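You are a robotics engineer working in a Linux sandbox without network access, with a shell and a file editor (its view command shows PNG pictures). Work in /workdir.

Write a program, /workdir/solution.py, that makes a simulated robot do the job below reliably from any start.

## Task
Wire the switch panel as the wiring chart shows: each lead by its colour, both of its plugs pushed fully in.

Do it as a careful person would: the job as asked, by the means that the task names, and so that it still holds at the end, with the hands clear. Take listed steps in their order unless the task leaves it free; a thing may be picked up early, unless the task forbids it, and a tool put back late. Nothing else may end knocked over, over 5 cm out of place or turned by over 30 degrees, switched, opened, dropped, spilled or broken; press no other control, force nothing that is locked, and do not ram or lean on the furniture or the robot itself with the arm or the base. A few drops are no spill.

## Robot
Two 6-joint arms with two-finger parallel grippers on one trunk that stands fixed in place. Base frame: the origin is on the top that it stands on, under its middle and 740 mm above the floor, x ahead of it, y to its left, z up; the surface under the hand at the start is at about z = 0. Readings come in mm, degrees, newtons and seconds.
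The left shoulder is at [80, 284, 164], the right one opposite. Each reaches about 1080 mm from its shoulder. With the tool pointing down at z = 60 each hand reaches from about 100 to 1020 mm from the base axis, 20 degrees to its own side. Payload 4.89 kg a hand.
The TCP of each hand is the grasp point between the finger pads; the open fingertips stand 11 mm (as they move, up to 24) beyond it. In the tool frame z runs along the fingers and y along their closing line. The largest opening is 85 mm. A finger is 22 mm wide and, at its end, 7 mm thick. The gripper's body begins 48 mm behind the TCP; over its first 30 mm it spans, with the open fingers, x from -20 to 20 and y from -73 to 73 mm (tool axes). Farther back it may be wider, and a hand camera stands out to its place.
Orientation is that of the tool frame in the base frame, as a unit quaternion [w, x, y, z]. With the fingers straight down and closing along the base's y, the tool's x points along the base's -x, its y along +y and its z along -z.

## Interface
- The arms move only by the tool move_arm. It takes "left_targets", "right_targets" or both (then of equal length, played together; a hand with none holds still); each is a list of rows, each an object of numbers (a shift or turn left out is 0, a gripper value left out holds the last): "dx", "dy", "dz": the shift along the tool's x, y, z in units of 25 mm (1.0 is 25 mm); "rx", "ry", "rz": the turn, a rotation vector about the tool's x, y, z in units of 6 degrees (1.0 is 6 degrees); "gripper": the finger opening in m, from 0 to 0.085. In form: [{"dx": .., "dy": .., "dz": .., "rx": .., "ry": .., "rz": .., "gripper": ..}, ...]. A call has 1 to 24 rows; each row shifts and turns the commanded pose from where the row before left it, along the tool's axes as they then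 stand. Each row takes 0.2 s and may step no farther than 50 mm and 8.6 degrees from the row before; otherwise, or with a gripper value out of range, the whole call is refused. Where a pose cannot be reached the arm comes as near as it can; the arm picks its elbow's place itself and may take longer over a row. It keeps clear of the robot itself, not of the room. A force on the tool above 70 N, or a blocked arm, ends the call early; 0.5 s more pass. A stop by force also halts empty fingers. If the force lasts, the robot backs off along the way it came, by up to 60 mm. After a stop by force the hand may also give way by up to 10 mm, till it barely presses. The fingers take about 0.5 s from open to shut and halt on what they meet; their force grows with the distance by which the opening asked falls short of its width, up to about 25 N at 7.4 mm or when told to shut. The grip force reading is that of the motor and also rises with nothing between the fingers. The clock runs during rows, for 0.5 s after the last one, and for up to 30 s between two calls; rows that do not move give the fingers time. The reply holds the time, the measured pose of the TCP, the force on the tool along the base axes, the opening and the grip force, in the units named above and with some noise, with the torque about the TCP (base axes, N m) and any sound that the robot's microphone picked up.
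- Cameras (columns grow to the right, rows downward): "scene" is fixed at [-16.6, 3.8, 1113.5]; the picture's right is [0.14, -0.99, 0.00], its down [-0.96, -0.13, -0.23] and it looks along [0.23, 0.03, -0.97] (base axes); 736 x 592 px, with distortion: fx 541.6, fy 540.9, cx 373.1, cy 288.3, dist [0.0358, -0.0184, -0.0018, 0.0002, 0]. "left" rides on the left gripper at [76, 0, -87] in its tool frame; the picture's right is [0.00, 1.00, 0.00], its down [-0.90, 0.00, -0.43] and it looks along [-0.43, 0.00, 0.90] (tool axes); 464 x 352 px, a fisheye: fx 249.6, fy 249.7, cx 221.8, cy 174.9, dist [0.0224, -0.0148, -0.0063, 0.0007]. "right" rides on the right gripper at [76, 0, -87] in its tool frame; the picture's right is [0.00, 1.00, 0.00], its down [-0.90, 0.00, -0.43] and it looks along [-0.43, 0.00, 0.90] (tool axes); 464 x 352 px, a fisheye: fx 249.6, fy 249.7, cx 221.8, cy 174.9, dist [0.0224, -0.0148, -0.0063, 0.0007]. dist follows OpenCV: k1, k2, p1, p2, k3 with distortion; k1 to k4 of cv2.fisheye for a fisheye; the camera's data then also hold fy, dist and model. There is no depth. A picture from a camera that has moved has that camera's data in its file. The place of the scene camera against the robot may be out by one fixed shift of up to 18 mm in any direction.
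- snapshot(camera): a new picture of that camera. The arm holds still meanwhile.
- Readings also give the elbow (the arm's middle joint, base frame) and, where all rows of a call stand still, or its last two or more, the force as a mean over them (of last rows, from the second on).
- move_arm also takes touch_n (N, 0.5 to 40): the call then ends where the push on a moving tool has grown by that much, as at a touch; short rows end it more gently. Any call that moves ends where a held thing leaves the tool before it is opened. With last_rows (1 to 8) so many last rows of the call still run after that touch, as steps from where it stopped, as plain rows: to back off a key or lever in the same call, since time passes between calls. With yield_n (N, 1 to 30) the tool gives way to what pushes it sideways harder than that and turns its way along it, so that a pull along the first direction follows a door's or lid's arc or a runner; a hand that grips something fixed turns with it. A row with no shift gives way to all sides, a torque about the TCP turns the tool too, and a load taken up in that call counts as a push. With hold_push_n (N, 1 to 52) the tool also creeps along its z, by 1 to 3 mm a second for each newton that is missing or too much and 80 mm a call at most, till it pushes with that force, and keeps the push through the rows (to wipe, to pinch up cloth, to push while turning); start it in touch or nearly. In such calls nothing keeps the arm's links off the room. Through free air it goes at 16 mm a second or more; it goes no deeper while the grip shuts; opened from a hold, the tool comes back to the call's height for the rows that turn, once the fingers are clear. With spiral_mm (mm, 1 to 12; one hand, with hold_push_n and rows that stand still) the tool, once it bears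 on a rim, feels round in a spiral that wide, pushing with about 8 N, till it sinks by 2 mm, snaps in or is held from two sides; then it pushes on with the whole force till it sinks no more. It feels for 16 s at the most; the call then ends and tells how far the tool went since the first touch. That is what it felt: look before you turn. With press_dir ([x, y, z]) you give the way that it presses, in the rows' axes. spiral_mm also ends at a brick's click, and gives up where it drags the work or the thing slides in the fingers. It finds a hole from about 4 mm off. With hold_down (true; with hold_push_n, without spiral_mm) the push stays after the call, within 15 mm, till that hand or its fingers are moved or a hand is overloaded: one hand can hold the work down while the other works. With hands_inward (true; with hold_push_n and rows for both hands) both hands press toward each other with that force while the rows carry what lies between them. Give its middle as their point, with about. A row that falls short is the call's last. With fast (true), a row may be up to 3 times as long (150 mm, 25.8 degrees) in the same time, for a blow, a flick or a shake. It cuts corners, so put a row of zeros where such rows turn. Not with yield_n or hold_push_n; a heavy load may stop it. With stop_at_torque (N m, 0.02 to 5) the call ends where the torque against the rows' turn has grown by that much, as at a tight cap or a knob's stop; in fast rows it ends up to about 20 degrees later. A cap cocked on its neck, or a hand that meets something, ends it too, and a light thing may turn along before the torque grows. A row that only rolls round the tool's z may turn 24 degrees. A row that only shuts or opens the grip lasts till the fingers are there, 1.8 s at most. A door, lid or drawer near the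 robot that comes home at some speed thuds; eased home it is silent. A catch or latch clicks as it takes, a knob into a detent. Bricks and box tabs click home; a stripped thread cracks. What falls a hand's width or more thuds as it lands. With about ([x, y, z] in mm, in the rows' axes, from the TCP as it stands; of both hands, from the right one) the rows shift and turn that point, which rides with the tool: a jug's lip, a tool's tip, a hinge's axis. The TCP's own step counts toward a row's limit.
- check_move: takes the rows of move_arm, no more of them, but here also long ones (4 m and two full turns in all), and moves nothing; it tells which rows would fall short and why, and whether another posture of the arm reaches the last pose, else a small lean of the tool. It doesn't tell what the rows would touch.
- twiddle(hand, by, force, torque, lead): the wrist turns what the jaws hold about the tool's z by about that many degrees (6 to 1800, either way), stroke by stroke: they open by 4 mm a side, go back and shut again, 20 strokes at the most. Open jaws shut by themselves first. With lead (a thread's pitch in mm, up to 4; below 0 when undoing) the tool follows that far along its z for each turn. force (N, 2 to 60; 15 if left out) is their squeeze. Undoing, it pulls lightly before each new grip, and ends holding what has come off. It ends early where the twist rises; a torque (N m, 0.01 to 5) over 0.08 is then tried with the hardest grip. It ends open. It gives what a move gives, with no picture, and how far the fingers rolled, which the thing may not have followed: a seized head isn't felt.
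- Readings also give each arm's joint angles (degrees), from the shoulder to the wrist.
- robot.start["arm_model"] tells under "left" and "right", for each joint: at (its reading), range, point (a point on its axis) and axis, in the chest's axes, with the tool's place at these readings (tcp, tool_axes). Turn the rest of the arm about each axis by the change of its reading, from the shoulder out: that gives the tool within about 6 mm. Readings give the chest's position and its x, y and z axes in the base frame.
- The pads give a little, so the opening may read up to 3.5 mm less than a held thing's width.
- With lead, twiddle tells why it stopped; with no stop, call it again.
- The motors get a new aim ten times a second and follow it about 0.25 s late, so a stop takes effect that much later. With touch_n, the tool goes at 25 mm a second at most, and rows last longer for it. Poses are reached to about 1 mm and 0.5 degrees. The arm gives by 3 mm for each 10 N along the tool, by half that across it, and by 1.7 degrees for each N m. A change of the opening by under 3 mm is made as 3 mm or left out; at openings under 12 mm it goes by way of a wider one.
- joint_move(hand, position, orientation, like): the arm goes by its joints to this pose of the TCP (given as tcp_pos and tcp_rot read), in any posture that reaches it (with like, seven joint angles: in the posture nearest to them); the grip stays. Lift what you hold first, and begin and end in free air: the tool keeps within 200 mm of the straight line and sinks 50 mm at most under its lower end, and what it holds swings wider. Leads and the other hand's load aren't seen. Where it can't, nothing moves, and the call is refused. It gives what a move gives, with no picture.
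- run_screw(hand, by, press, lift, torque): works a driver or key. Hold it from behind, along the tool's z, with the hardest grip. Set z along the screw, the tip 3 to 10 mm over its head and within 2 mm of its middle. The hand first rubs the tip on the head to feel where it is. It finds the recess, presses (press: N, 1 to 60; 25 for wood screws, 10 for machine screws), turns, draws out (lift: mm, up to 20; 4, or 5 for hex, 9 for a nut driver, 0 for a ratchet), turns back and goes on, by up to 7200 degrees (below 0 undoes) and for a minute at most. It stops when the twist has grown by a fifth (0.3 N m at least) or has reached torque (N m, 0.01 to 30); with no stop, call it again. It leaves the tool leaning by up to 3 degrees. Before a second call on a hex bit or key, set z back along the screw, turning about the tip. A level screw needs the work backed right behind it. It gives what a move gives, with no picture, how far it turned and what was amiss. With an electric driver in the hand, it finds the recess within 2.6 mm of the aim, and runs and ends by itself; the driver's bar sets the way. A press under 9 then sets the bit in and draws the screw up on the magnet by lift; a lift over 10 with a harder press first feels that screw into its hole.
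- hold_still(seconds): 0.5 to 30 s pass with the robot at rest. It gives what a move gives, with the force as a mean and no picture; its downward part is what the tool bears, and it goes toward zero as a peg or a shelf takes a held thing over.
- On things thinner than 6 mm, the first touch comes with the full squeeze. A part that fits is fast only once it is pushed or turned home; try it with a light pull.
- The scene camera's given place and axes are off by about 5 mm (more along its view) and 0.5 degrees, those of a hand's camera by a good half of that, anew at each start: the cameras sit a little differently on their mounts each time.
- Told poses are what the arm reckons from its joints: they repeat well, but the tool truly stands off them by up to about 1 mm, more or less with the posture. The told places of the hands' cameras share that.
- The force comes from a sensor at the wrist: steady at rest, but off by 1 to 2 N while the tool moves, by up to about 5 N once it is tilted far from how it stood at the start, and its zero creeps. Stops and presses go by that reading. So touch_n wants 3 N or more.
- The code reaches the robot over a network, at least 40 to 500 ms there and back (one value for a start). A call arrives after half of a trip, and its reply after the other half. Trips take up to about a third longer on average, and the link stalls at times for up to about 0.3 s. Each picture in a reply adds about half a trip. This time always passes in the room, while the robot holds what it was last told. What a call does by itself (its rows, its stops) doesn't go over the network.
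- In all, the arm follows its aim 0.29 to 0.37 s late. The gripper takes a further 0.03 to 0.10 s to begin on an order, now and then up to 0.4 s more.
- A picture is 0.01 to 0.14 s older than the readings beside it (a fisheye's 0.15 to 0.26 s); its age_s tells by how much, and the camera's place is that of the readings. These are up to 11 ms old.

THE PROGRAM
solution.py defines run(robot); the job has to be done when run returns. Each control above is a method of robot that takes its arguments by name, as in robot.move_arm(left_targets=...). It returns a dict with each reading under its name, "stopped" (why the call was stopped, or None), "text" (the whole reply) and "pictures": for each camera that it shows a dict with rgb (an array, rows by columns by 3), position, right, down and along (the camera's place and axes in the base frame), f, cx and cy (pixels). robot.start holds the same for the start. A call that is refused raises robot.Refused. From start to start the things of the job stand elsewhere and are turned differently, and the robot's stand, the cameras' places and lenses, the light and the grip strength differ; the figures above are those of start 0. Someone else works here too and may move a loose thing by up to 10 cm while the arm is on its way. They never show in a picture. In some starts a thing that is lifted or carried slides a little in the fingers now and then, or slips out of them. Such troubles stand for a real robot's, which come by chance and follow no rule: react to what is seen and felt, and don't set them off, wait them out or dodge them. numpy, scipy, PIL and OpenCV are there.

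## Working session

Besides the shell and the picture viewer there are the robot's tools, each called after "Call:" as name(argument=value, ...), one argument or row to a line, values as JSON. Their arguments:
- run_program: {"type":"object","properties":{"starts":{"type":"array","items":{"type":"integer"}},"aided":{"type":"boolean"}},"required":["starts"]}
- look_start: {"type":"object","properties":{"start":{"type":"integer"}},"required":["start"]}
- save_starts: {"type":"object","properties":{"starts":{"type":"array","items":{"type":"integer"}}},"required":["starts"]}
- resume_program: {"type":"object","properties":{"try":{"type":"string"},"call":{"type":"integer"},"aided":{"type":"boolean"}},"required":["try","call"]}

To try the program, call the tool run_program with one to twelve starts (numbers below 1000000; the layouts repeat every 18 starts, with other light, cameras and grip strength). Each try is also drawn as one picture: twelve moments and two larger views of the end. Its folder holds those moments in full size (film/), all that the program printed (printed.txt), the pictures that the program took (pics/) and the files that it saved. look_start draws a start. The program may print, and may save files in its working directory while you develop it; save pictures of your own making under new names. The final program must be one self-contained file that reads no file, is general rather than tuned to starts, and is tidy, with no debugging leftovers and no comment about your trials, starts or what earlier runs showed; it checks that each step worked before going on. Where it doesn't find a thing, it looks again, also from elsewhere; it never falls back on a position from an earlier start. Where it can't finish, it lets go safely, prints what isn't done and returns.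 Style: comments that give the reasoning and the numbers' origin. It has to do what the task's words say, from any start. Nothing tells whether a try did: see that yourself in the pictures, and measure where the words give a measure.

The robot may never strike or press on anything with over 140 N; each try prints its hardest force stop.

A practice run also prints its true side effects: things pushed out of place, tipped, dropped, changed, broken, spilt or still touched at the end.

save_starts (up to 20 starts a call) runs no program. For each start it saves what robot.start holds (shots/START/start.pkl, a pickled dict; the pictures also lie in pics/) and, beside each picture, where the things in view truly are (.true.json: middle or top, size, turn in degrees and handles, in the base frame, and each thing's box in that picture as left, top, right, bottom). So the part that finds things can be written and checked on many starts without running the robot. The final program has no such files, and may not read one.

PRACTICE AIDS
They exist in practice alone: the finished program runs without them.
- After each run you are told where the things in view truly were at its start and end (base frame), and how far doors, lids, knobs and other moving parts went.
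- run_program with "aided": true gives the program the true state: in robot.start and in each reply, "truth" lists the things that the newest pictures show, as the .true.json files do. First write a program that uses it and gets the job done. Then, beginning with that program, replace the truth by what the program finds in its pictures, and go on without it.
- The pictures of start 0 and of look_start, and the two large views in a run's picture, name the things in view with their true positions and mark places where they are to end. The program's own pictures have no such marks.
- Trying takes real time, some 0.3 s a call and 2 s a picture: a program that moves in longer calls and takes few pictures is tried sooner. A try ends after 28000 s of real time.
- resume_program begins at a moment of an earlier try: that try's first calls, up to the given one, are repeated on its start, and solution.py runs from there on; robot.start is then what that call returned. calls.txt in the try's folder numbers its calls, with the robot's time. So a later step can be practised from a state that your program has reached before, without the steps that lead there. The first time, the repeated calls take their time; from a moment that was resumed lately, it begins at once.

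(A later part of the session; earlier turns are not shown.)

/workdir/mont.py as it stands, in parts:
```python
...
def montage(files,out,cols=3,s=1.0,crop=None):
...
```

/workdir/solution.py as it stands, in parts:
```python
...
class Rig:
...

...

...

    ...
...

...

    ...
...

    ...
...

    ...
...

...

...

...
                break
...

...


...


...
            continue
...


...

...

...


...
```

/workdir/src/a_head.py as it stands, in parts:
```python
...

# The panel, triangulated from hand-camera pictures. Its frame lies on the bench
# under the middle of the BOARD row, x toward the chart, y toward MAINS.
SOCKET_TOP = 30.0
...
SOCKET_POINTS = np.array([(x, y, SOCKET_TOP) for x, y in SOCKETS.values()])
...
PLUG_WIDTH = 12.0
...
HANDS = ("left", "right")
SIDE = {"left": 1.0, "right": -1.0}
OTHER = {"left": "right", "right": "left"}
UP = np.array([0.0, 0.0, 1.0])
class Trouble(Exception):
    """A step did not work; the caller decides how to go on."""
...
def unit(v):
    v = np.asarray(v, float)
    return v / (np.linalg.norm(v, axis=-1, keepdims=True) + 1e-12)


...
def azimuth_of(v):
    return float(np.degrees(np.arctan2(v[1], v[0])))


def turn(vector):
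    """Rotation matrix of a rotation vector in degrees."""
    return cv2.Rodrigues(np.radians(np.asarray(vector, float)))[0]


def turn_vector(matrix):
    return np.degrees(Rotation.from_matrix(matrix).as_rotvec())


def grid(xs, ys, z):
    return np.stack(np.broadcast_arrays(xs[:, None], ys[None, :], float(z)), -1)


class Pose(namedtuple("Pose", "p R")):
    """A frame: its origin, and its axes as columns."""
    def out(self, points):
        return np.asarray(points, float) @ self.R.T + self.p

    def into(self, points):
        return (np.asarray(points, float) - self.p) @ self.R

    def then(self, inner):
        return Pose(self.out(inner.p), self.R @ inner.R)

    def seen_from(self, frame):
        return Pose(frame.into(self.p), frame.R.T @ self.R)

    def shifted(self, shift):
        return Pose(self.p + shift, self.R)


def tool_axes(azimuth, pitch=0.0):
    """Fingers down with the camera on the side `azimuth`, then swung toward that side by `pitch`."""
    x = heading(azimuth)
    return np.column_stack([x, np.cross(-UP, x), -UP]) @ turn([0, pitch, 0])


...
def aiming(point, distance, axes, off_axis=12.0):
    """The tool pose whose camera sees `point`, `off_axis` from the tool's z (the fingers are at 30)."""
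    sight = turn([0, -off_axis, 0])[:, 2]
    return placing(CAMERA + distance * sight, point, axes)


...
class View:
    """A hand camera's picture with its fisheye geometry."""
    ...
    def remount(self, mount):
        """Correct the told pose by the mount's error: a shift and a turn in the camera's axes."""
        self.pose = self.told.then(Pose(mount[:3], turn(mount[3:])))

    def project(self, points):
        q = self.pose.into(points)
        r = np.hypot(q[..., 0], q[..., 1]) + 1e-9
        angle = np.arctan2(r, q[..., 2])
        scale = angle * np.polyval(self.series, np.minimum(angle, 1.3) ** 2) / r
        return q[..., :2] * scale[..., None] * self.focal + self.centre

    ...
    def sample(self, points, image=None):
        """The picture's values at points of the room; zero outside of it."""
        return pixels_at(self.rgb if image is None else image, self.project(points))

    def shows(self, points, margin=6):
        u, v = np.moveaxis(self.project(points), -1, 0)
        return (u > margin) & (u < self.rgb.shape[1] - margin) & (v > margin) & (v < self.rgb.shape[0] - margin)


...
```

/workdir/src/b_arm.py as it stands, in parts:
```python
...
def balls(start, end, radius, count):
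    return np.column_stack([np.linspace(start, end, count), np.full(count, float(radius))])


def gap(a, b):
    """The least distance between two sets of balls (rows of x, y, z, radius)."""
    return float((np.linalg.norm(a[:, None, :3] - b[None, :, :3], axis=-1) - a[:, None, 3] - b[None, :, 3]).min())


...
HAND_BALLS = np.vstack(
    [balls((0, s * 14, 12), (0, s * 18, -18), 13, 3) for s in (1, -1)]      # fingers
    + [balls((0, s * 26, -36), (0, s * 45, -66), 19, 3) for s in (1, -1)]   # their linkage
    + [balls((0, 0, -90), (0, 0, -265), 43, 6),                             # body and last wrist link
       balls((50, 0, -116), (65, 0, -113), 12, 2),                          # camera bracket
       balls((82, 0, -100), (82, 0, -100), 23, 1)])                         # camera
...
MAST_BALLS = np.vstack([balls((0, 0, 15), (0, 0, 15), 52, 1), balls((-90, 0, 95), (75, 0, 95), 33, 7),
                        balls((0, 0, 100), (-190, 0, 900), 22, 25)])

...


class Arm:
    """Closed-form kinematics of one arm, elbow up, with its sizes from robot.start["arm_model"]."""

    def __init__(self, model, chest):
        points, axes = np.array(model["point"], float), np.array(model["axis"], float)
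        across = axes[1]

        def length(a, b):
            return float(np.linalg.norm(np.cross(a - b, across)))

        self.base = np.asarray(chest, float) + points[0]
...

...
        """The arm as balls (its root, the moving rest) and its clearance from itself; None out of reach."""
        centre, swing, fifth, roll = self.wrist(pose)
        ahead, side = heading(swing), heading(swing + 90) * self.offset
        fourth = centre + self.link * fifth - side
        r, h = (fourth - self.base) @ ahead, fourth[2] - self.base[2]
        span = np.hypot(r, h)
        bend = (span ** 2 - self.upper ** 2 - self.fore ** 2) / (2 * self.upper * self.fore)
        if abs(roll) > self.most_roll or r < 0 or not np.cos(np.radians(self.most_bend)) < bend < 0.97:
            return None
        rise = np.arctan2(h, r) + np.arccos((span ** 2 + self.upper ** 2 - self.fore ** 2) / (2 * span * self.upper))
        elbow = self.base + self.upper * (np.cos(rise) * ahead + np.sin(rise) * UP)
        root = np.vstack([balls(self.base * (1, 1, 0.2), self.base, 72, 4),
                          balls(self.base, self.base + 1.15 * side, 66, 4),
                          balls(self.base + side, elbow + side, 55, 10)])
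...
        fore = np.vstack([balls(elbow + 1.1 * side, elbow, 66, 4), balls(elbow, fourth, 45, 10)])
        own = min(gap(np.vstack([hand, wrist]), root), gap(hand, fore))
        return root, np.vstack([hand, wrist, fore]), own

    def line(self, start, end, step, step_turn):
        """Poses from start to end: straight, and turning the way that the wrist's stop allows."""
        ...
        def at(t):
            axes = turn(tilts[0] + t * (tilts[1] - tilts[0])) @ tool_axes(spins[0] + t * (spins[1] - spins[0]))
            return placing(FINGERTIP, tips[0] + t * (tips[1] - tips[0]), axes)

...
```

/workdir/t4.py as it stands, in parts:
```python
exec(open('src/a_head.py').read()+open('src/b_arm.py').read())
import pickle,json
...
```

View /workdir/v/a.png

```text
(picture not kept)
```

```bash
cd /workdir; python3 - <<'EOF'
s=open('src/b_arm.py').read()
s=s.replace("balls((0, 0, -90), (0, 0, -255), 43, 6),  ","balls((0, 0, -90), (0, 0, -265), 43, 6),  ")
s=s.replace("wrist = np.vstack([balls(fourth, fourth + side, 44, 4), balls(fourth + side, centre, 44, 3)])","wrist = np.vstack([balls(fourth - 0.2 * side, fourth + side, 44, 5),\n                           balls(fourth + side + 20 * fifth, centre, 44, 4)])")
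s=s.replace("def shape(self, pose):","def shape(self, pose, opening):")
s=s.replace("""        hand = np.column_stack([pose.out(HAND_BALLS[:, :3]), HAND_BALLS[:, 3]])
""","""        hand = hand_balls(pose, opening)
""")
s=s.replace("""

class Arm:""","""

def hand_balls(pose, opening):
    local = HAND_BALLS[:, :3].copy()
    # The fingers move out by half the opening, the far end of their linkage by a third of that.
    local[:, 1] += np.sign(local[:, 1]) * (opening - PLUG_WIDTH) * np.interp(local[:, 2], (-66, -18), (0.17, 0.5))
    return np.column_stack([pose.out(local), HAND_BALLS[:, 3]])


class Arm:""")
open('src/b_arm.py','w').write(s)
EOF
cat > src/c_rig.py <<'EOF'
def box_distance(points, low, high):
    beyond = np.maximum(np.subtract(low, points), np.subtract(points, high))
    return np.linalg.norm(np.maximum(beyond, 0), axis=-1) + np.minimum(beyond.max(-1), 0)


# The chart is a board that leans back; its frame lies at the middle of its foot, z up its face.
CHART_LEAN = turn([0, 36, 0])
CHART_BOX = (0, -212, 0), (120, 212, 330)
PANEL_LOW, PANEL_HIGH = (-122, -158), (62, 158)
BARE_ROOF = 44.0     # the heat sink is the panel's highest part
PLUG_ROOF = 66.0     # the boots of seated plugs
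CORD_ROOF = 185.0    # the arch of a short-spanned cord


class Rig:
    """Moves the hands along checked routes and takes their pictures."""

    def __init__(self, robot):
        self.robot, self.state = robot, robot.start
        self.arms = {h: Arm(self.state["arm_model"][h], self.state["chest position"]) for h in HANDS}
        self.mount = {h: np.zeros(6) for h in HANDS}
        self.panel = self.chart = None
        self.roof = BARE_ROOF

    def pose(self, hand):
        w, x, y, z = self.state[hand + "_tcp_rot"]
        return Pose(np.array(self.state[hand + "_tcp_pos"], float), Rotation.from_quat([x, y, z, w]).as_matrix())

    def poses(self):
        return {hand: self.pose(hand) for hand in HANDS}

    def width(self, hand):
        return self.state[hand + "_gripper_width"]

    def force(self, hand):
        return np.array(self.state[hand + "_ft_force"], float)

    def look(self, hand):
        return View(self.robot.snapshot(camera=hand)["pictures"][hand], self.mount[hand])

    def wait(self, seconds):
        self.state = self.robot.hold_still(seconds=seconds)

    def send(self, rows, **options):
        self.state = self.robot.move_arm(**{hand + "_targets": r for hand, r in rows.items()}, **options)

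    def grip(self, openings):
        self.send({hand: [{"gripper": opening / 1000}] for hand, opening in openings.items()})

    def clearance(self, poses, roof=None):
        """The least room of these arms from themselves, each other, the mast, the chart and the panel."""
        room, bodies = [], []
        for hand, pose in poses.items():
            shape = self.arms[hand].shape(pose, self.width(hand))
            if shape is None:
                return -1000.0
            root, limbs, own = shape
            bodies.append(np.vstack([root, limbs]))
            centres, radii = limbs[:, :3], limbs[:, 3]
            room += [own, gap(bodies[-1], MAST_BALLS)]
            if self.chart is not None:
                room.append((box_distance(self.chart.into(centres), *CHART_BOX) - radii).min())
            if self.panel is not None:
                top = self.roof if roof is None else roof
                room.append((box_distance(self.panel.into(centres), (*PANEL_LOW, -999), (*PANEL_HIGH, top)) - radii).min())
        if len(bodies) == 2:
            room.append(gap(*bodies))
        return float(min(room))

    def path(self, start, goals, step, step_turn):
        lines = {h: self.arms[h].line(start[h], goal, step, step_turn) for h, goal in goals.items()}
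        count = max(1, int(np.ceil(max(n for _, n in lines.values()))))
        return [{h: at(i / count) for h, (at, _) in lines.items()} for i in range(count + 1)]

    def route_clearance(self, route, roof=None):
        here, room = self.poses(), np.inf
        for goals in route:
            room = min([room] + [self.clearance({**here, **poses}, roof) for poses in self.path(here, goals, 25, 10)])
            here = {**here, **goals}
        return room

    def move(self, goals, step=40.0, step_turn=8.0, rest=0, **options):
        """Go straight to the goals; `rest` rows at the end let the arm settle for a picture."""
        path = self.path(self.poses(), goals, step, step_turn)
        rows = {h: [row(b[h].seen_from(a[h])) for a, b in zip(path, path[1:])] + [{}] * rest for h in goals}
        for first in range(0, len(path) - 1 + rest, 24):
            self.send({h: r[first:first + 24] for h, r in rows.items()}, **options)
            if self.state["stopped"]:
                raise Trouble(self.state["stopped"])
            for hand, aim in path[min(first + 24, len(path) - 1)].items():
                miss = self.pose(hand).seen_from(aim)
                if np.linalg.norm(miss.p) > 8 or np.linalg.norm(turn_vector(miss.R)) > 4:
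                    raise Trouble(f"the {hand} hand fell short")

    def travel(self, goals, roof=None, **options):
        """Go to the goals by the first clear one of a few routes: straight, raised, or round by the front."""
        here = self.poses()
        enough = min(12.0, self.clearance(here, roof) - 1, self.clearance({**here, **goals}, roof) - 1)

        def raised(poses, height):
            return {h: poses[h].shifted(UP * max(0.0, height - poses[h].p[2])) for h in goals}

        hubs = {h: Pose(self.arms[h].base + (330, -SIDE[h] * 120, 180), tool_axes(180)) for h in goals}
        routes = [[goals]] + [[raised(here, z), raised(goals, z), goals] for z in (150, 260, 340)]
        routes += [[raised(here, 260), hubs, raised(goals, 260), goals], [hubs, goals]]
        best, most = None, -np.inf
        for route in routes:
            room = self.route_clearance(route, roof)
            if room > most:
                best, most = route, room
            if room >= enough:
                break
        if most < min(0.0, self.clearance(here, roof) - 1):
            raise Trouble("no clear way for the arm")
        for leg in best[:-1]:
            if any(np.linalg.norm(leg[h].p - self.pose(h).p) > 3 for h in leg):
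                self.move(leg, **{**options, "rest": 0})
        self.move(goals, **options)

    def parking(self, hand):
        return Pose(self.arms[hand].base + (340, 0, 190), tool_axes(180))


def row(step):
    return {key: float(value) for key, value in
            zip(("dx", "dy", "dz", "rx", "ry", "rz"), np.r_[step.p / 25, turn_vector(step.R) / 6])}


EOF
cat > src/d_panel.py <<'EOF'
# ------------------------------------------------------- finding the panel

def ring_match(view, points, pitch):
    """How much each place of a level grid looks like a socket: a brass ring of 11 mm round a dark hole."""
    patch = view.sample(points)
    brass = np.ascontiguousarray(patch[..., 0] - 0.8 * patch[..., 2])
    half = int(round(6.5 / pitch))
    offsets = np.arange(-half, half + 1) * pitch
    radius = np.hypot(offsets[:, None], offsets[None, :])
    ring = (np.tanh((radius - 2.7) / 0.9) - np.tanh((radius - 5.3) / 0.9)).astype(np.float32)
    return np.pad(cv2.matchTemplate(brass, ring, cv2.TM_CCOEFF_NORMED), half)


def find_panel(view):
    """The panel's pose by the pattern of its twelve sockets, or None."""
    xs, ys = np.arange(0.0, 620), np.arange(-400.0, 400)
    match = ring_match(view, grid(xs, ys, SOCKET_TOP), 1.0)
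    match = cv2.GaussianBlur(cv2.dilate(np.maximum(match, 0), np.ones((3, 3))), (0, 0), 0.7)
    padded = np.pad(match, 130)
    best, panel = 0.45, None    # the true pattern scores 0.6 or more on average, chance about 0.35
    for yaw in np.arange(-40.0, 41):
        axes = turn([0, 0, yaw])
        shifts = np.rint(SOCKET_POINTS @ axes.T).astype(int) + 130
        score = sum(padded[i:i + len(xs), j:j + len(ys)] for i, j, _ in shifts) / len(shifts)
        i, j = np.unravel_index(score.argmax(), score.shape)
        if score[i, j] > best:
            best, panel = score[i, j], Pose(np.array([xs[i], ys[j], 0.0]), axes)
    return panel


def sight_sockets(view, panel, reach):
    """The sockets seen within `reach` of where they should be: their numbers and pixels."""
    numbers, pixels = [], []
    pitch = 0.25
    offsets = np.arange(-reach - 6.5, reach + 6.6, pitch)
    for number, point in enumerate(panel.out(SOCKET_POINTS)):
        if not view.shows(point, 12):
            continue
        match = ring_match(view, point + grid(offsets, offsets, 0), pitch)
        i, j = np.unravel_index(match.argmax(), match.shape)
        if match[i, j] > 0.62 and max(abs(offsets[i]), abs(offsets[j])) < reach - pitch:
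            place = offsets[[i, j]] + pitch * np.array([vertex(*match[i - 1:i + 2, j]), vertex(*match[i, j - 1:j + 2])])
            numbers.append(number)
            pixels.append(view.project(point + np.r_[place, 0]))
    return np.array(numbers, int), np.array(pixels).reshape(-1, 2)


def vertex(before, peak, after):
    return 0.5 * (before - after) / (before - 2 * peak + after - 1e-9)


def calibrate(views, panel):
    """Fit the panel's pose and both cameras' mount errors to the sockets in (hand, view) pairs."""
    def unpack(x):
        mounts = {"left": x[4:10], "right": x[10:16]}
        for hand, view in views:
            view.remount(mounts[hand])
        return Pose(x[:3], turn([0, 0, x[3]])), mounts

    def misfit(x, sights):
        sockets = unpack(x)[0].out(SOCKET_POINTS)
        errors = [(view.project(sockets[n]) - pixels).ravel() / 0.3 for (_, view), (n, pixels) in zip(views, sights)]
        # The bench is at z = 0 within a millimetre or two; the mounts are off by some 2 mm and 0.3 degrees.
        return np.concatenate(errors + [x[2:3] / 1.5, x[4:] / np.tile(np.repeat([2.0, 0.3], 3), 2)])

    x = np.r_[panel.p, azimuth_of(panel.R[:, 0]), np.zeros(12)]
    for reach in (10, 3):
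        panel = unpack(x)[0]
        sights = [sight_sockets(view, panel, reach) for _, view in views]
        if any(sum(len(n) for (h, _), (n, _) in zip(views, sights) if h == hand) < 12 for hand in HANDS):
            raise Trouble("too few sockets seen")
        x = least_squares(misfit, x, args=(sights,), loss="soft_l1").x
    return unpack(x)


EOF
cat > src/x_survey.py <<'EOF'
def run(robot):
    np.set_printoptions(precision=2,suppress=True,linewidth=170)
    rig=Rig(robot)
    rig.move({h:rig.pose(h).shifted(UP*max(0,340-rig.pose(h).p[2])) for h in HANDS})
    rig.travel({'left':rig.parking('left'),'right':aiming((330,0,0),400,tool_axes(180,0))},rest=1)
    v=rig.look('right'); rig.panel=P=find_panel(v); print(P.p)
    rig.chart=P.then(Pose(np.array([110.,-30,0]),CHART_LEAN))
    views=[('right',v)]
    c=P.out([-35,0,30])
    for h in ('right','left'):
        s=SIDE[h]
        for az,pitch,d in ((180+s*60,10,230),(180,-15,210),(180-s*90,-15,260)):
            rig.travel({h:aiming(c,d,tool_axes(az,pitch)),OTHER[h]:rig.parking(OTHER[h])},rest=1); views.append((h,rig.look(h)))
        for x in (40,-140):
          for pitch in (10,20,30,40):
            g=aiming(P.out([x,s*260,0]),330,tool_axes(180,pitch))
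            if rig.clearance({h:g})>10: break
          print(x,pitch)
          try: rig.travel({h:g},rest=1)
          except Trouble as e: print(e)
          rig.look(h)
    rig.panel,rig.mount=calibrate(views,P); print(rig.panel.p,azimuth_of(rig.panel.R[:,0]),rig.mount)
    for h,v in views:
        n,px=sight_sockets(v,rig.panel,3); e=v.project(rig.panel.out(SOCKET_POINTS[n]))-px; print(h,len(n),e.mean(0),e.std(0))
    import pickle; pickle.dump((tuple(rig.panel),rig.mount),open('cal.pkl','wb'))
EOF
cat src/a_head.py src/b_arm.py src/c_rig.py src/d_panel.py src/x_survey.py > solution.py
```

```text
(no output)
```

Call:
run_program(
  starts=[0],
)

```text
start 0: the program ran to its end; ended at 40 s after 23 calls; force stops 0; side effects: none; picture: runs/006_start0/film.png
truly, at the start (base frame, mm): brown lead middle [98.0, 196.0, 3.0]; brown plug middle [97.0, 110.0, 6.0], turned -73.0 degrees; brown plug middle [139.0, 121.0, 6.0], turned -81.0 degrees; red lead middle [101.0, -234.0, 3.0]; red plug middle [89.0, -149.0, 6.0], turned -97.0 degrees; red plug middle [133.0, -154.0, 6.0], turned -95.0 degrees; blue lead middle [296.0, 257.0, 5.0]; blue plug middle [286.0, 173.0, 6.0], turned -161.0 degrees; blue plug middle [330.0, 181.0, 6.0], turned 1.0 degrees; orange lead middle [266.0, -320.0, 3.0]; orange plug middle [266.0, -234.0, 6.0], turned -111.0 degrees; orange plug middle [309.0, -246.0, 6.0], turned -107.0 degrees; yellow lead middle [291.0, 326.0, 3.0]; yellow plug middle [276.0, 242.0, 6.0], turned -80.0 degrees; yellow plug middle [320.0, 246.0, 6.0], turned -137.0 degrees; purple lead middle [428.0, -370.0, 3.0]
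truly, at the end (base frame, mm): brown lead middle [98.0, 196.0, 3.0]; brown plug middle [97.0, 110.0, 6.0], turned -73.0 degrees; brown plug middle [139.0, 121.0, 6.0], turned -81.0 degrees; red lead middle [101.0, -234.0, 3.0]; red plug middle [89.0, -149.0, 6.0], turned -97.0 degrees; red plug middle [133.0, -154.0, 6.0], turned -95.0 degrees; blue lead middle [296.0, 257.0, 5.0]; blue plug middle [286.0, 173.0, 6.0], turned -161.0 degrees; blue plug middle [330.0, 181.0, 6.0], turned 1.0 degrees; orange lead middle [266.0, -320.0, 3.0]; orange plug middle [266.0, -234.0, 6.0], turned -111.0 degrees; orange plug middle [309.0, -246.0, 6.0], turned -107.0 degrees; yellow lead middle [291.0, 326.0, 3.0]; yellow plug middle [276.0, 242.0, 6.0], turned -80.0 degrees; yellow plug middle [320.0, 246.0, 6.0], turned -137.0 degrees; purple lead middle [428.0, -370.0, 3.0]
[338. -31.   0.]
40 10
-140 10
40 10
-140 10
[341.01 -29.82   0.98] -0.2302427068945868 {'left': array([ 2.25, -0.59,  3.52, -0.14, -0.1 ,  0.14]), 'right': array([-0.71,  1.46,  0.84, -0.32,  0.27,  0.08])}
right 10 [ 0.09 -0.12] [0.1  0.09]
right 12 [-0.02  0.06] [0.05 0.06]
right 10 [ 0.1  -0.17] [0.1  0.09]
right 10 [-0.16  0.21] [0.1  0.06]
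left 10 [-0.   -0.06] [0.11 0.11]
left 10 [-0.19 -0.02] [0.2  0.08]
left 8 [0.22 0.09] [0.15 0.06]
```

Call:
run_program(
  starts=[5,8,11,14,15,3],
)

```text
start 5: the program ran to its end; ended at 37 s after 23 calls; force stops 0; side effects: none; picture: runs/007_start5/film.png
truly, at the start (base frame, mm): brown lead middle [93.0, 109.0, 3.0]; brown plug middle [102.0, 24.0, 6.0], turned -66.0 degrees; brown plug middle [143.0, 39.0, 6.0], turned -74.0 degrees; red lead middle [224.0, -409.0, 3.0]; red plug middle [210.0, -324.0, 6.0], turned -96.0 degrees; red plug middle [254.0, -328.0, 6.0], turned -94.0 degrees; blue lead middle [248.0, 233.0, 3.0]; blue plug middle [252.0, 147.0, 6.0], turned -71.0 degrees; blue plug middle [294.0, 160.0, 6.0], turned -76.0 degrees; orange lead middle [319.0, -434.0, 3.0]; orange plug middle [291.0, -353.0, 6.0], turned -91.0 degrees; orange plug middle [335.0, -349.0, 6.0], turned -87.0 degrees; yellow lead middle [399.0, 248.0, 3.0]; yellow plug middle [384.0, 164.0, 6.0], turned -86.0 degrees; yellow plug middle [428.0, 167.0, 6.0], turned -91.0 degrees; purple lead middle [463.0, -403.0, 3.0]
truly, at the end (base frame, mm): brown lead middle [93.0, 109.0, 3.0]; brown plug middle [102.0, 24.0, 6.0], turned -66.0 degrees; brown plug middle [143.0, 39.0, 6.0], turned -74.0 degrees; red lead middle [224.0, -409.0, 3.0]; red plug middle [210.0, -324.0, 6.0], turned -96.0 degrees; red plug middle [254.0, -328.0, 6.0], turned -94.0 degrees; blue lead middle [248.0, 233.0, 3.0]; blue plug middle [252.0, 147.0, 6.0], turned -71.0 degrees; blue plug middle [294.0, 160.0, 6.0], turned -76.0 degrees; orange lead middle [319.0, -434.0, 3.0]; orange plug middle [291.0, -353.0, 6.0], turned -91.0 degrees; orange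 plug middle [335.0, -349.0, 6.0], turned -87.0 degrees; yellow lead middle [399.0, 248.0, 3.0]; yellow plug middle [384.0, 164.0, 6.0], turned -86.0 degrees; yellow plug middle [428.0, 167.0, 6.0], turned -91.0 degrees; purple lead middle [463.0, -403.0, 3.0]
[340. -75.   0.]
40 10
-140 10
40 10
-140 10
[340.44 -80.24   2.69] 0.2875121244018329 {'left': array([-3.  ,  2.27,  2.67, -0.07,  0.57, -0.24]), 'right': array([-3.84, -0.46,  0.82, -0.02, -0.19, -0.58])}
right 12 [-0.18  0.03] [0.1  0.05]
right 12 [ 0.04 -0.11] [0.1  0.11]
right 11 [-0.3   0.01] [0.35 0.15]
right 9 [1.34 0.08] [0.14 0.07]
left 11 [-0.09  0.09] [0.1  0.06]
left 9 [0.   0.01] [0.1  0.06]
left 10 [ 0.1  -0.14] [0.08 0.17]

start 8: the program ran to its end; ended at 36 s after 23 calls; force stops 0; side effects: none; picture: runs/007_start8/film.png
truly, at the start (base frame, mm): brown lead middle [150.0, 216.0, 3.0]; brown plug middle [108.0, 141.0, 6.0], turned -101.0 degrees; brown plug middle [151.0, 130.0, 6.0], turned -109.0 degrees; red lead middle [195.0, -341.0, 3.0]; red plug middle [204.0, -255.0, 6.0], turned -111.0 degrees; red plug middle [245.0, -271.0, 6.0], turned -109.0 degrees; blue lead middle [296.0, 257.0, 3.0]; blue plug middle [286.0, 172.0, 6.0], turned -80.0 degrees; blue plug middle [329.0, 178.0, 6.0], turned -85.0 degrees; orange lead middle [305.0, -359.0, 3.0]; orange plug middle [285.0, -276.0, 6.0], turned -97.0 degrees; orange plug middle [329.0, -277.0, 6.0], turned -93.0 degrees; yellow lead middle [486.0, 243.0, 3.0]; yellow plug middle [467.0, 160.0, 6.0], turned -90.0 degrees; yellow plug middle [511.0, 161.0, 6.0], turned -94.0 degrees; purple lead middle [427.0, -326.0, 3.0]
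truly, at the end (base frame, mm): brown lead middle [150.0, 216.0, 3.0]; brown plug middle [108.0, 141.0, 6.0], turned -101.0 degrees; brown plug middle [151.0, 130.0, 6.0], turned -109.0 degrees; red lead middle [195.0, -341.0, 3.0]; red plug middle [204.0, -255.0, 6.0], turned -111.0 degrees; red plug middle [245.0, -271.0, 6.0], turned -109.0 degrees; blue lead middle [296.0, 257.0, 3.0]; blue plug middle [286.0, 172.0, 6.0], turned -80.0 degrees; blue plug middle [329.0, 178.0, 6.0], turned -85.0 degrees; orange lead middle [305.0, -359.0, 3.0]; orange plug middle [285.0, -276.0, 6.0], turned -97.0 degrees; orange plug middle [329.0, -277.0, 6.0], turned -93.0 degrees; yellow lead middle [486.0, 243.0, 3.0]; yellow plug middle [467.0, 160.0, 6.0], turned -90.0 degrees; yellow plug middle [511.0, 161.0, 6.0], turned -94.0 degrees; purple lead middle [427.0, -326.0, 3.0]
[338. -28.   0.]
40 10
-140 10
40 10
-140 10
[341.03 -29.5    2.72] 0.45072088560324286 {'left': array([-1.1 ,  0.68, -5.82,  0.08,  0.28, -0.34]), 'right': array([-2.16,  0.8 ,  0.72, -0.31,  0.24, -0.41])}
right 10 [-0.07  0.05] [0.07 0.07]
right 10 [ 0.08 -0.11] [0.1  0.14]
right 10 [-0.23  0.01] [0.12 0.05]
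right 6 [0.71 0.07] [0.06 0.06]
left 10 [-0.01  0.1 ] [0.1  0.06]
left 10 [-0.06 -0.02] [0.08 0.11]
left 8 [ 0.08 -0.1 ] [0.04 0.11]

start 11: the program ran to its end; ended at 40 s after 23 calls; force stops 0; side effects: none; picture: runs/007_start11/film.png
truly, at the start (base frame, mm): brown lead middle [205.0, 440.0, 3.0]; brown plug middle [232.0, 359.0, 6.0], turned -54.0 degrees; brown plug middle [269.0, 383.0, 6.0], turned -62.0 degrees; red lead middle [103.0, -249.0, 3.0]; red plug middle [107.0, -163.0, 6.0], turned -107.0 degrees; red plug middle [149.0, -177.0, 6.0], turned -105.0 degrees; blue lead middle [286.0, 359.0, 3.0]; blue plug middle [307.0, 276.0, 6.0], turned -59.0 degrees; blue plug middle [345.0, 297.0, 6.0], turned -64.0 degrees; orange lead middle [238.0, -227.0, 3.0]; orange plug middle [260.0, -144.0, 6.0], turned -125.0 degrees; orange plug middle [298.0, -166.0, 6.0], turned -121.0 degrees; yellow lead middle [476.0, 358.0, 3.0]; yellow plug middle [442.0, 279.0, 6.0], turned -99.0 degrees; yellow plug middle [486.0, 273.0, 6.0], turned -104.0 degrees; purple lead middle [439.0, -280.0, 3.0]
truly, at the end (base frame, mm): brown lead middle [205.0, 440.0, 3.0]; brown plug middle [232.0, 359.0, 6.0], turned -54.0 degrees; brown plug middle [269.0, 383.0, 6.0], turned -62.0 degrees; red lead middle [103.0, -249.0, 3.0]; red plug middle [107.0, -163.0, 6.0], turned -107.0 degrees; red plug middle [149.0, -177.0, 6.0], turned -105.0 degrees; blue lead middle [286.0, 359.0, 3.0]; blue plug middle [307.0, 276.0, 6.0], turned -59.0 degrees; blue plug middle [345.0, 297.0, 6.0], turned -64.0 degrees; orange lead middle [238.0, -227.0, 3.0]; orange plug middle [260.0, -144.0, 6.0], turned -125.0 degrees; orange plug middle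 [298.0, -166.0, 6.0], turned -121.0 degrees; yellow lead middle [476.0, 358.0, 3.0]; yellow plug middle [442.0, 279.0, 6.0], turned -99.0 degrees; yellow plug middle [486.0, 273.0, 6.0], turned -104.0 degrees; purple lead middle [439.0, -280.0, 3.0]
[340.  72.   0.]
40 10
-140 10
40 10
-140 10
[340.7   69.62   3.33] -0.07030040722427922 {'left': array([-1.7 ,  5.6 , -0.59, -0.23, -0.01, -0.25]), 'right': array([-2.82,  2.65, -2.57,  0.14,  0.1 ,  0.06])}
right 12 [-0.04  0.01] [0.08 0.07]
right 10 [-0.1 -0.1] [0.08 0.09]
right 10 [-0.18  0.26] [0.1 0.1]
right 10 [ 0.82 -0.17] [0.06 0.15]
left 9 [-0.22  0.14] [0.09 0.07]
left 10 [ 0.2  -0.02] [0.16 0.05]
left 8 [ 0.02 -0.17] [0.08 0.23]

start 14: the program ran to its end; ended at 41 s after 23 calls; force stops 0; side effects: none; picture: runs/007_start14/film.png
truly, at the start (base frame, mm): brown lead middle [147.0, 150.0, 3.0]; brown plug middle [80.0, 96.0, 6.0], turned -124.0 degrees; brown plug middle [116.0, 70.0, 6.0], turned -132.0 degrees; red lead middle [120.0, -267.0, 3.0]; red plug middle [110.0, -182.0, 6.0], turned -99.0 degrees; red plug middle [154.0, -189.0, 6.0], turned -97.0 degrees; blue lead middle [285.0, 303.0, 3.0]; blue plug middle [289.0, 217.0, 6.0], turned -71.0 degrees; blue plug middle [331.0, 230.0, 6.0], turned -75.0 degrees; orange lead middle [274.0, -346.0, 3.0]; orange plug middle [297.0, -263.0, 6.0], turned -126.0 degrees; orange plug middle [335.0, -286.0, 6.0], turned -122.0 degrees; yellow lead middle [395.0, 265.0, 3.0]; yellow plug middle [371.0, 183.0, 6.0], turned -93.0 degrees; yellow plug middle [415.0, 182.0, 6.0], turned -97.0 degrees; purple lead middle [518.0, -310.0, 3.0]
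truly, at the end (base frame, mm): brown lead middle [147.0, 150.0, 3.0]; brown plug middle [80.0, 96.0, 6.0], turned -124.0 degrees; brown plug middle [116.0, 70.0, 6.0], turned -132.0 degrees; red lead middle [120.0, -267.0, 3.0]; red plug middle [110.0, -182.0, 6.0], turned -99.0 degrees; red plug middle [154.0, -189.0, 6.0], turned -97.0 degrees; blue lead middle [285.0, 303.0, 3.0]; blue plug middle [289.0, 217.0, 6.0], turned -71.0 degrees; blue plug middle [331.0, 230.0, 6.0], turned -75.0 degrees; orange lead middle [274.0, -346.0, 3.0]; orange plug middle [297.0, -263.0, 6.0], turned -126.0 degrees; orange plug middle [335.0, -286.0, 6.0], turned -122.0 degrees; yellow lead middle [395.0, 265.0, 3.0]; yellow plug middle [371.0, 183.0, 6.0], turned -93.0 degrees; yellow plug middle [415.0, 182.0, 6.0], turned -97.0 degrees; purple lead middle [518.0, -310.0, 3.0]
[337. -34.   0.]
40 10
-140 10
40 10
-140 10
[340.65 -30.71   2.05] -0.06273975218798848 {'left': array([ 2.43, -3.55, -1.75, -0.  , -0.15, -0.12]), 'right': array([ 1.49,  2.17,  3.46, -0.17,  0.22, -0.08])}
right 12 [0.03 0.09] [0.04 0.05]
right 10 [ 0.27 -0.04] [0.05 0.06]
right 11 [-0.06  0.13] [0.12 0.08]
right 10 [-0.25 -0.29] [0.11 0.19]
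left 11 [0.54 0.  ] [0.09 0.06]
left 11 [-0.07 -0.03] [0.22 0.16]
left 9 [-0.97  0.04] [0.3  0.13]

start 15: the program ran to its end; ended at 40 s after 23 calls; force stops 0; side effects: none; picture: runs/007_start15/film.png
truly, at the start (base frame, mm): brown lead middle [29.0, 243.0, 3.0]; brown plug middle [56.0, 162.0, 6.0], turned -54.0 degrees; brown plug middle [92.0, 186.0, 6.0], turned -62.0 degrees; red lead middle [86.0, -245.0, 3.0]; red plug middle [25.0, -184.0, 6.0], turned -60.0 degrees; red plug middle [63.0, -162.0, 6.0], turned -58.0 degrees; blue lead middle [252.0, 299.0, 3.0]; blue plug middle [205.0, 227.0, 6.0], turned -106.0 degrees; blue plug middle [247.0, 213.0, 6.0], turned -111.0 degrees; orange lead middle [223.0, -325.0, 3.0]; orange plug middle [211.0, -240.0, 6.0], turned -103.0 degrees; orange plug middle [255.0, -246.0, 6.0], turned -99.0 degrees; yellow lead middle [322.0, 273.0, 3.0]; yellow plug middle [340.0, 189.0, 6.0], turned -64.0 degrees; yellow plug middle [379.0, 209.0, 6.0], turned -69.0 degrees; purple lead middle [316.0, -376.0, 3.0]
truly, at the end (base frame, mm): brown lead middle [29.0, 243.0, 3.0]; brown plug middle [56.0, 162.0, 6.0], turned -54.0 degrees; brown plug middle [92.0, 186.0, 6.0], turned -62.0 degrees; red lead middle [86.0, -245.0, 3.0]; red plug middle [25.0, -184.0, 6.0], turned -60.0 degrees; red plug middle [63.0, -162.0, 6.0], turned -58.0 degrees; blue lead middle [252.0, 299.0, 3.0]; blue plug middle [205.0, 227.0, 6.0], turned -106.0 degrees; blue plug middle [247.0, 213.0, 6.0], turned -111.0 degrees; orange lead middle [223.0, -325.0, 3.0]; orange plug middle [211.0, -240.0, 6.0], turned -103.0 degrees; orange plug middle [255.0, -246.0, 6.0], turned -99.0 degrees; yellow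 lead middle [322.0, 273.0, 3.0]; yellow plug middle [340.0, 189.0, 6.0], turned -64.0 degrees; yellow plug middle [379.0, 209.0, 6.0], turned -69.0 degrees; purple lead middle [316.0, -376.0, 3.0]
[239. -33.   0.]
40 10
-140 10
40 10
-140 10
[240.98 -29.79   1.28] 0.09774635794582066 {'left': array([-0.  , -0.52, -0.81, -0.45,  0.17,  0.05]), 'right': array([ 1.63,  4.82, -4.33,  0.09,  0.34, -0.11])}
right 8 [0.02 0.04] [0.05 0.04]
right 10 [ 0.09 -0.08] [0.04 0.08]
right 11 [-0.05  0.06] [0.11 0.06]
right 8 [-0.06 -0.04] [0.16 0.09]
left 10 [0.15 0.1 ] [0.14 0.15]
left 11 [-0.12 -0.15] [0.07 0.11]
left 8 [0.   0.08] [0.05 0.08]

start 3: the program ran to its end; ended at 38 s after 23 calls; force stops 0; side effects: none; picture: runs/007_start3/film.png
truly, at the start (base frame, mm): brown lead middle [211.0, 297.0, 4.0]; brown plug middle [146.0, 240.0, 6.0], turned -73.0 degrees; brown plug middle [183.0, 216.0, 6.0], turned -74.0 degrees; red lead middle [123.0, -196.0, 3.0]; red plug middle [80.0, -122.0, 6.0], turned -75.0 degrees; red plug middle [122.0, -110.0, 6.0], turned -73.0 degrees; blue lead middle [243.0, 332.0, 3.0]; blue plug middle [255.0, 248.0, 6.0], turned -67.0 degrees; blue plug middle [296.0, 265.0, 6.0], turned -68.0 degrees; orange lead middle [260.0, -304.0, 3.0]; orange plug middle [222.0, -227.0, 6.0], turned -84.0 degrees; orange plug middle [265.0, -218.0, 6.0], turned -80.0 degrees; yellow lead middle [444.0, 307.0, 3.0]; yellow plug middle [457.0, 222.0, 6.0], turned -68.0 degrees; yellow plug middle [497.0, 239.0, 6.0], turned -73.0 degrees; purple lead middle [402.0, -327.0, 3.0]
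truly, at the end (base frame, mm): brown lead middle [211.0, 297.0, 4.0]; brown plug middle [146.0, 240.0, 6.0], turned -73.0 degrees; brown plug middle [183.0, 216.0, 6.0], turned -74.0 degrees; red lead middle [123.0, -196.0, 3.0]; red plug middle [80.0, -122.0, 6.0], turned -75.0 degrees; red plug middle [122.0, -110.0, 6.0], turned -73.0 degrees; blue lead middle [243.0, 332.0, 3.0]; blue plug middle [255.0, 248.0, 6.0], turned -67.0 degrees; blue plug middle [296.0, 265.0, 6.0], turned -68.0 degrees; orange lead middle [260.0, -304.0, 3.0]; orange plug middle [222.0, -227.0, 6.0], turned -84.0 degrees; orange plug middle [265.0, -218.0, 6.0], turned -80.0 degrees; yellow lead middle [444.0, 307.0, 3.0]; yellow plug middle [457.0, 222.0, 6.0], turned -68.0 degrees; yellow plug middle [497.0, 239.0, 6.0], turned -73.0 degrees; purple lead middle [402.0, -327.0, 3.0]
[338.  17.   0.]
40 10
-140 10
40 10
-140 10
[340.73  19.62   1.39] 0.18291880568624594 {'left': array([-0.02, -2.82,  1.92, -0.45, -0.11,  0.04]), 'right': array([ 2.22,  4.52, -5.51, -0.05, -0.01,  0.04])}
right 10 [0.01 0.09] [0.04 0.04]
right 10 [ 0.25 -0.1 ] [0.05 0.06]
right 11 [-0.09  0.15] [0.14 0.06]
right 9 [-0.17 -0.19] [0.12 0.14]
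left 10 [0.59 0.1 ] [0.2  0.15]
left 11 [-0.14 -0.12] [0.11 0.1 ]
left 8 [-0.21  0.04] [0.09 0.1 ]
```

```bash
cd /workdir; ls runs; ls runs/006_start0/pics/*.png | xargs -n1 basename | tr '\n' ' '
```

```text
002_start0
003_start0
004_start0
005_start0
006_start0
007_start11
007_start14
007_start15
007_start3
007_start5
007_start8
000_left.png 000_right.png 000_scene.png 003_right.png 006_right.png 008_right.png 011_right.png 013_right.png 016_right.png 018_left.png 021_left.png 023_left.png 026_left.png 028_left.png 
```

```bash
cd /workdir; cat > dev.py <<'EOF'
import glob,json,pickle,os,sys,time
exec(''.join(open(f).read() for f in sorted(glob.glob('/workdir/src/[a-w]_*.py'))))
from mont import montage
np.set_printoptions(precision=2,suppress=True,linewidth=170)
def load(png):
    p=json.load(open(png[:-4]+'.json')); p['rgb']=cv2.imread(png)[:,:,::-1].copy(); return p
def pics(run): return sorted([f for f in glob.glob(run+'/pics/*.png') if 'scene' not in f and '/000_' not in f],key=lambda f:int(os.path.basename(f).split('_')[0]))
def cal(run):
    p,m=pickle.load(open(run+'/cal.pkl','rb'))[:2]; return Pose(*p),m
def view(f):
    return View(load(f),cal(os.path.dirname(os.path.dirname(f)))[1]['left' if 'left' in f else 'right'])
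EOF
cat > t5.py <<'EOF'
from dev import *
ims=[]
for run in sorted(glob.glob('runs/00[67]*')):
    P,m=cal(run); fs=pics(run)
    for k,s in ((9,1),(4,-1)):
        v=view(fs[k]); G=P.out(grid(np.arange(260,-320,-1.5),s*290+np.arange(180,-180,-1.5),6))
        ims.append(v.sample(G).astype(np.uint8)[:,:,::-1].copy())
montage(ims,'v/a.png',8)
EOF
python3 t5.py
```

```text
(no output)
```

View /workdir/v/a.png

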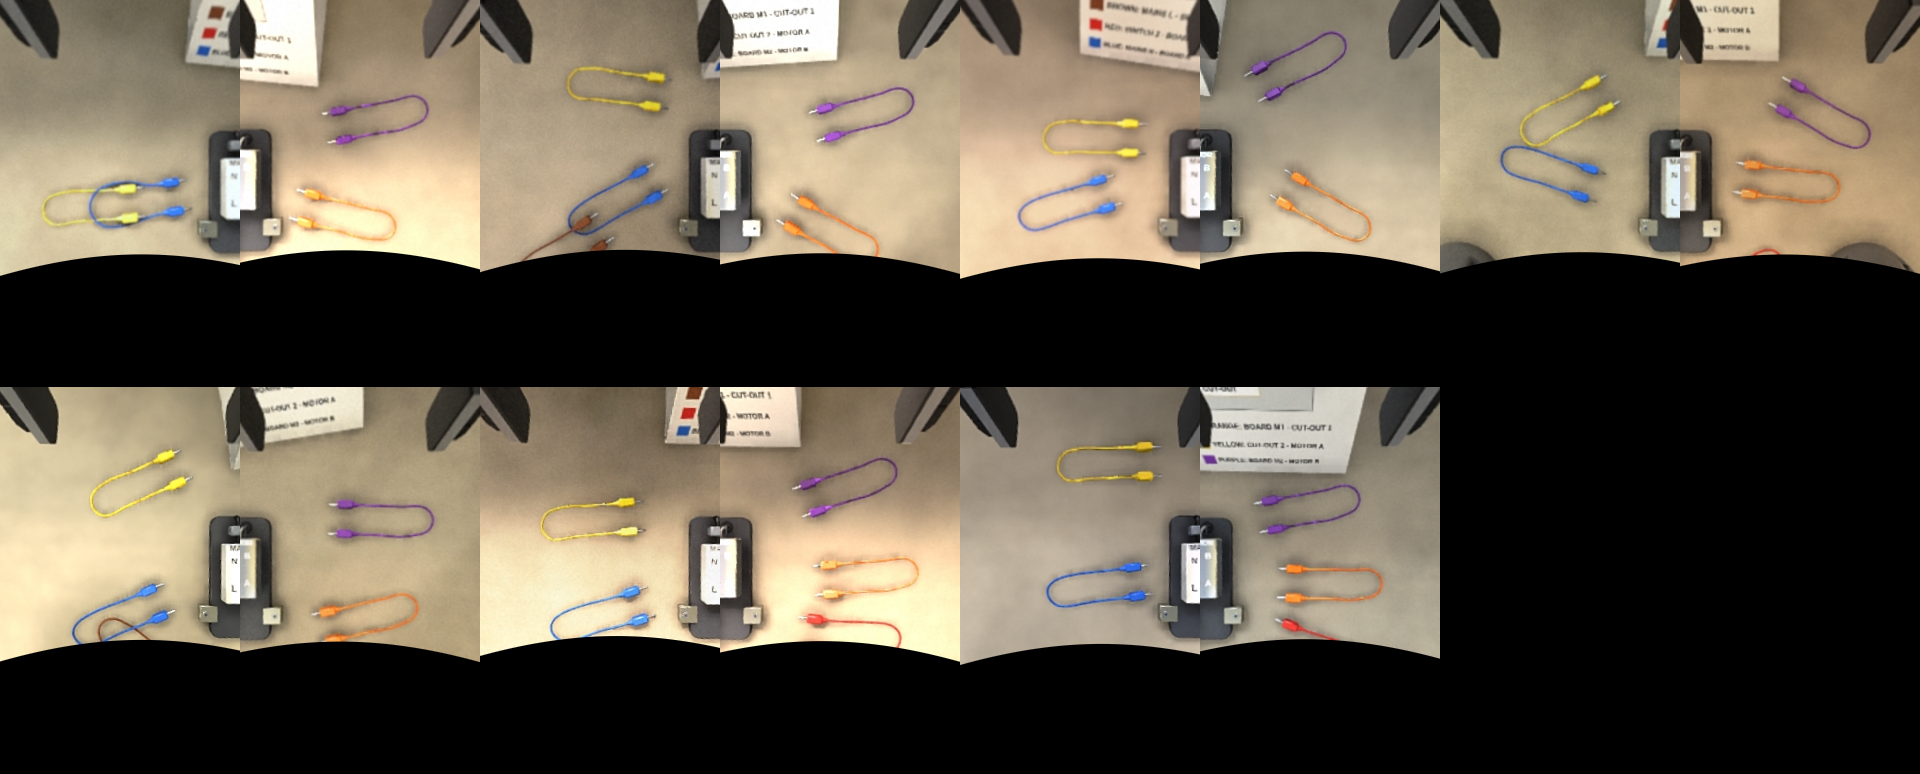

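```bash
cd /workdir; cat > t6.py <<'EOF'
from dev import *
run='runs/006_start0'
C=Pose(np.array([491,-47,0.]),turn([0,0,-6])@CHART_LEAN)
ims=[]
for f in (run+'/pics/000_right.png',pics(run)[2]):
    v=view(f); zs=np.arange(340,-10,-.6); ys=np.arange(230,-230,-.6)
    im=v.sample(C.out(np.stack(np.broadcast_arrays(0.,ys[None],zs[:,None]),-1))).astype(np.uint8)[:,:,::-1].copy()
    for k in range(-220,230,20): x=int((230-k)/.6); cv2.putText(im,str(k),(x-10,10+10*(k%40>0)),0,.33,(0,0,255)); im[::6,x]=(0,0,255)
    for k in range(0,340,20): y=int((340-k)/.6); cv2.putText(im,str(k),(0,y),0,.33,(0,0,255)); im[y,::6]=(0,0,255)
    ims.append(im)
cv2.imwrite('v/a.png',np.hstack(ims))
out={}
for run in sorted(glob.glob('runs/00[67]*')):
    t=json.load(open(f"shots/{run.split('start')[1]}/pics/000_scene.true.json"))['things']
    P=[(x['name'][:3],np.array(x['centre'])) for x in t if 'plug' in x['name'] and 'pur' not in x['name']]
    for x in t:
        if x['name']=='purple lead':
            c=np.array(x['corners']); c=c[np.argsort(-c[:,1])[:2]]; a=unit(np.cross(c[0]-c[1],UP)); a*=np.sign(a[1]); P+=[('pur',q+20*a) for q in c]
    for f in [pics(run)[k] for k in (4,5,9,10)]:
        v=view(f)
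        for n,c in P:
            u=v.project(c)
            if v.shows(c,25) and u[1]<240 and abs(u[0]-222)<130:
                col=np.median(v.sample(c+grid(np.arange(-3,4.),np.arange(-6,7.),0)).reshape(-1,3),0); bg=np.median(v.sample(c+grid(np.arange(-30,31.),np.arange(-30,31.),0)).reshape(-1,3),0)
                out.setdefault(n,[]).append(np.r_[col,bg,col/bg,(col[:2]-col[1:])/(col.max()+15)])
for n,a in out.items():
    a=np.array(a); a=a[np.argsort(a[:,4])]; print(n,len(a)); print(a[np.linspace(0,len(a)-1,5).astype(int)])
EOF
python3 t6.py
```

```text
ora 27
[[212.14 132.98  64.16 155.5  128.31  96.41   1.36   1.04   0.67   0.35   0.3 ]
 [253.5  150.18  56.18 171.   154.05 133.26   1.48   0.97   0.42   0.38   0.35]
 [254.75 191.32 107.41 195.56 178.53 152.68   1.3    1.07   0.7    0.24   0.31]
 [253.75 199.66 123.05 236.66 201.03 160.84   1.07   0.99   0.77   0.2    0.29]
 [254.06 232.28 119.7  253.07 219.95 173.58   1.     1.06   0.69   0.08   0.42]]
pur 14
[[134.11  74.82 146.57 135.25 116.21  99.07   0.99   0.64   1.48   0.37  -0.44]
 [125.34  66.3  169.97 133.64 124.57 112.14   0.94   0.53   1.52   0.32  -0.56]
 [145.38  77.4  158.45 151.89 128.98 106.11   0.96   0.6    1.49   0.39  -0.47]
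 [150.35  72.97 176.31 163.41 143.11 124.15   0.92   0.51   1.42   0.4   -0.54]
 [174.79  91.2  215.32 193.28 174.21 149.44   0.9    0.52   1.44   0.36  -0.54]]
red 14
[[ 80.57  73.39  66.69  82.    74.75  67.43   0.98   0.98   0.99   0.08   0.07]
 [224.14  63.91  59.08 163.48 150.01 133.95   1.37   0.43   0.44   0.67   0.02]
 [254.2   79.29  66.68 214.19 179.8  147.35   1.19   0.44   0.45   0.65   0.05]
 [250.27 108.84  97.18 245.63 213.28 171.88   1.02   0.51   0.57   0.53   0.04]
 [250.54 112.51  96.48 254.28 249.72 205.19   0.99   0.45   0.47   0.52   0.06]]
blu 26
[[ 60.06  97.76 186.62 132.28 118.46 102.34   0.45   0.83   1.82  -0.19  -0.44]
 [ 48.65 106.37 230.84 151.13 141.25 130.71   0.32   0.75   1.77  -0.23  -0.51]
 [ 60.56 132.73 251.22 180.97 167.36 143.38   0.33   0.79   1.75  -0.27  -0.45]
 [ 76.62 136.56 245.93 209.78 179.   153.22   0.37   0.76   1.61  -0.23  -0.42]
 [ 83.12 156.98 246.75 236.   210.33 175.74   0.35   0.75   1.4   -0.28  -0.34]]
yel 17
[[220.36 183.33  43.55 121.03 111.25  94.51   1.82   1.65   0.46   0.16   0.59]
 [230.13 213.38  54.21 144.41 132.69 105.06   1.59   1.61   0.52   0.07   0.65]
 [218.7  194.1   66.62 182.16 155.99 123.2    1.2    1.24   0.54   0.11   0.55]
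 [255.   254.79  70.52 195.69 179.59 139.52   1.3    1.42   0.51   0.     0.68]
 [254.38 254.49 127.95 215.42 198.75 162.25   1.18   1.28   0.79  -0.     0.47]]
bro 15
[[119.16  71.26  47.45 128.99 115.2   98.44   0.92   0.62   0.48   0.36   0.18]
 [150.62  85.12  47.   175.12 159.66 126.96   0.86   0.53   0.37   0.4    0.23]
 [163.    94.05  61.29 181.19 168.52 150.52   0.9    0.56   0.41   0.39   0.18]
 [198.02 102.73  60.44 230.66 201.78 164.63   0.86   0.51   0.37   0.45   0.2 ]
 [219.84 119.25  70.38 238.86 219.79 176.75   0.92   0.54   0.4    0.43   0.21]]
```

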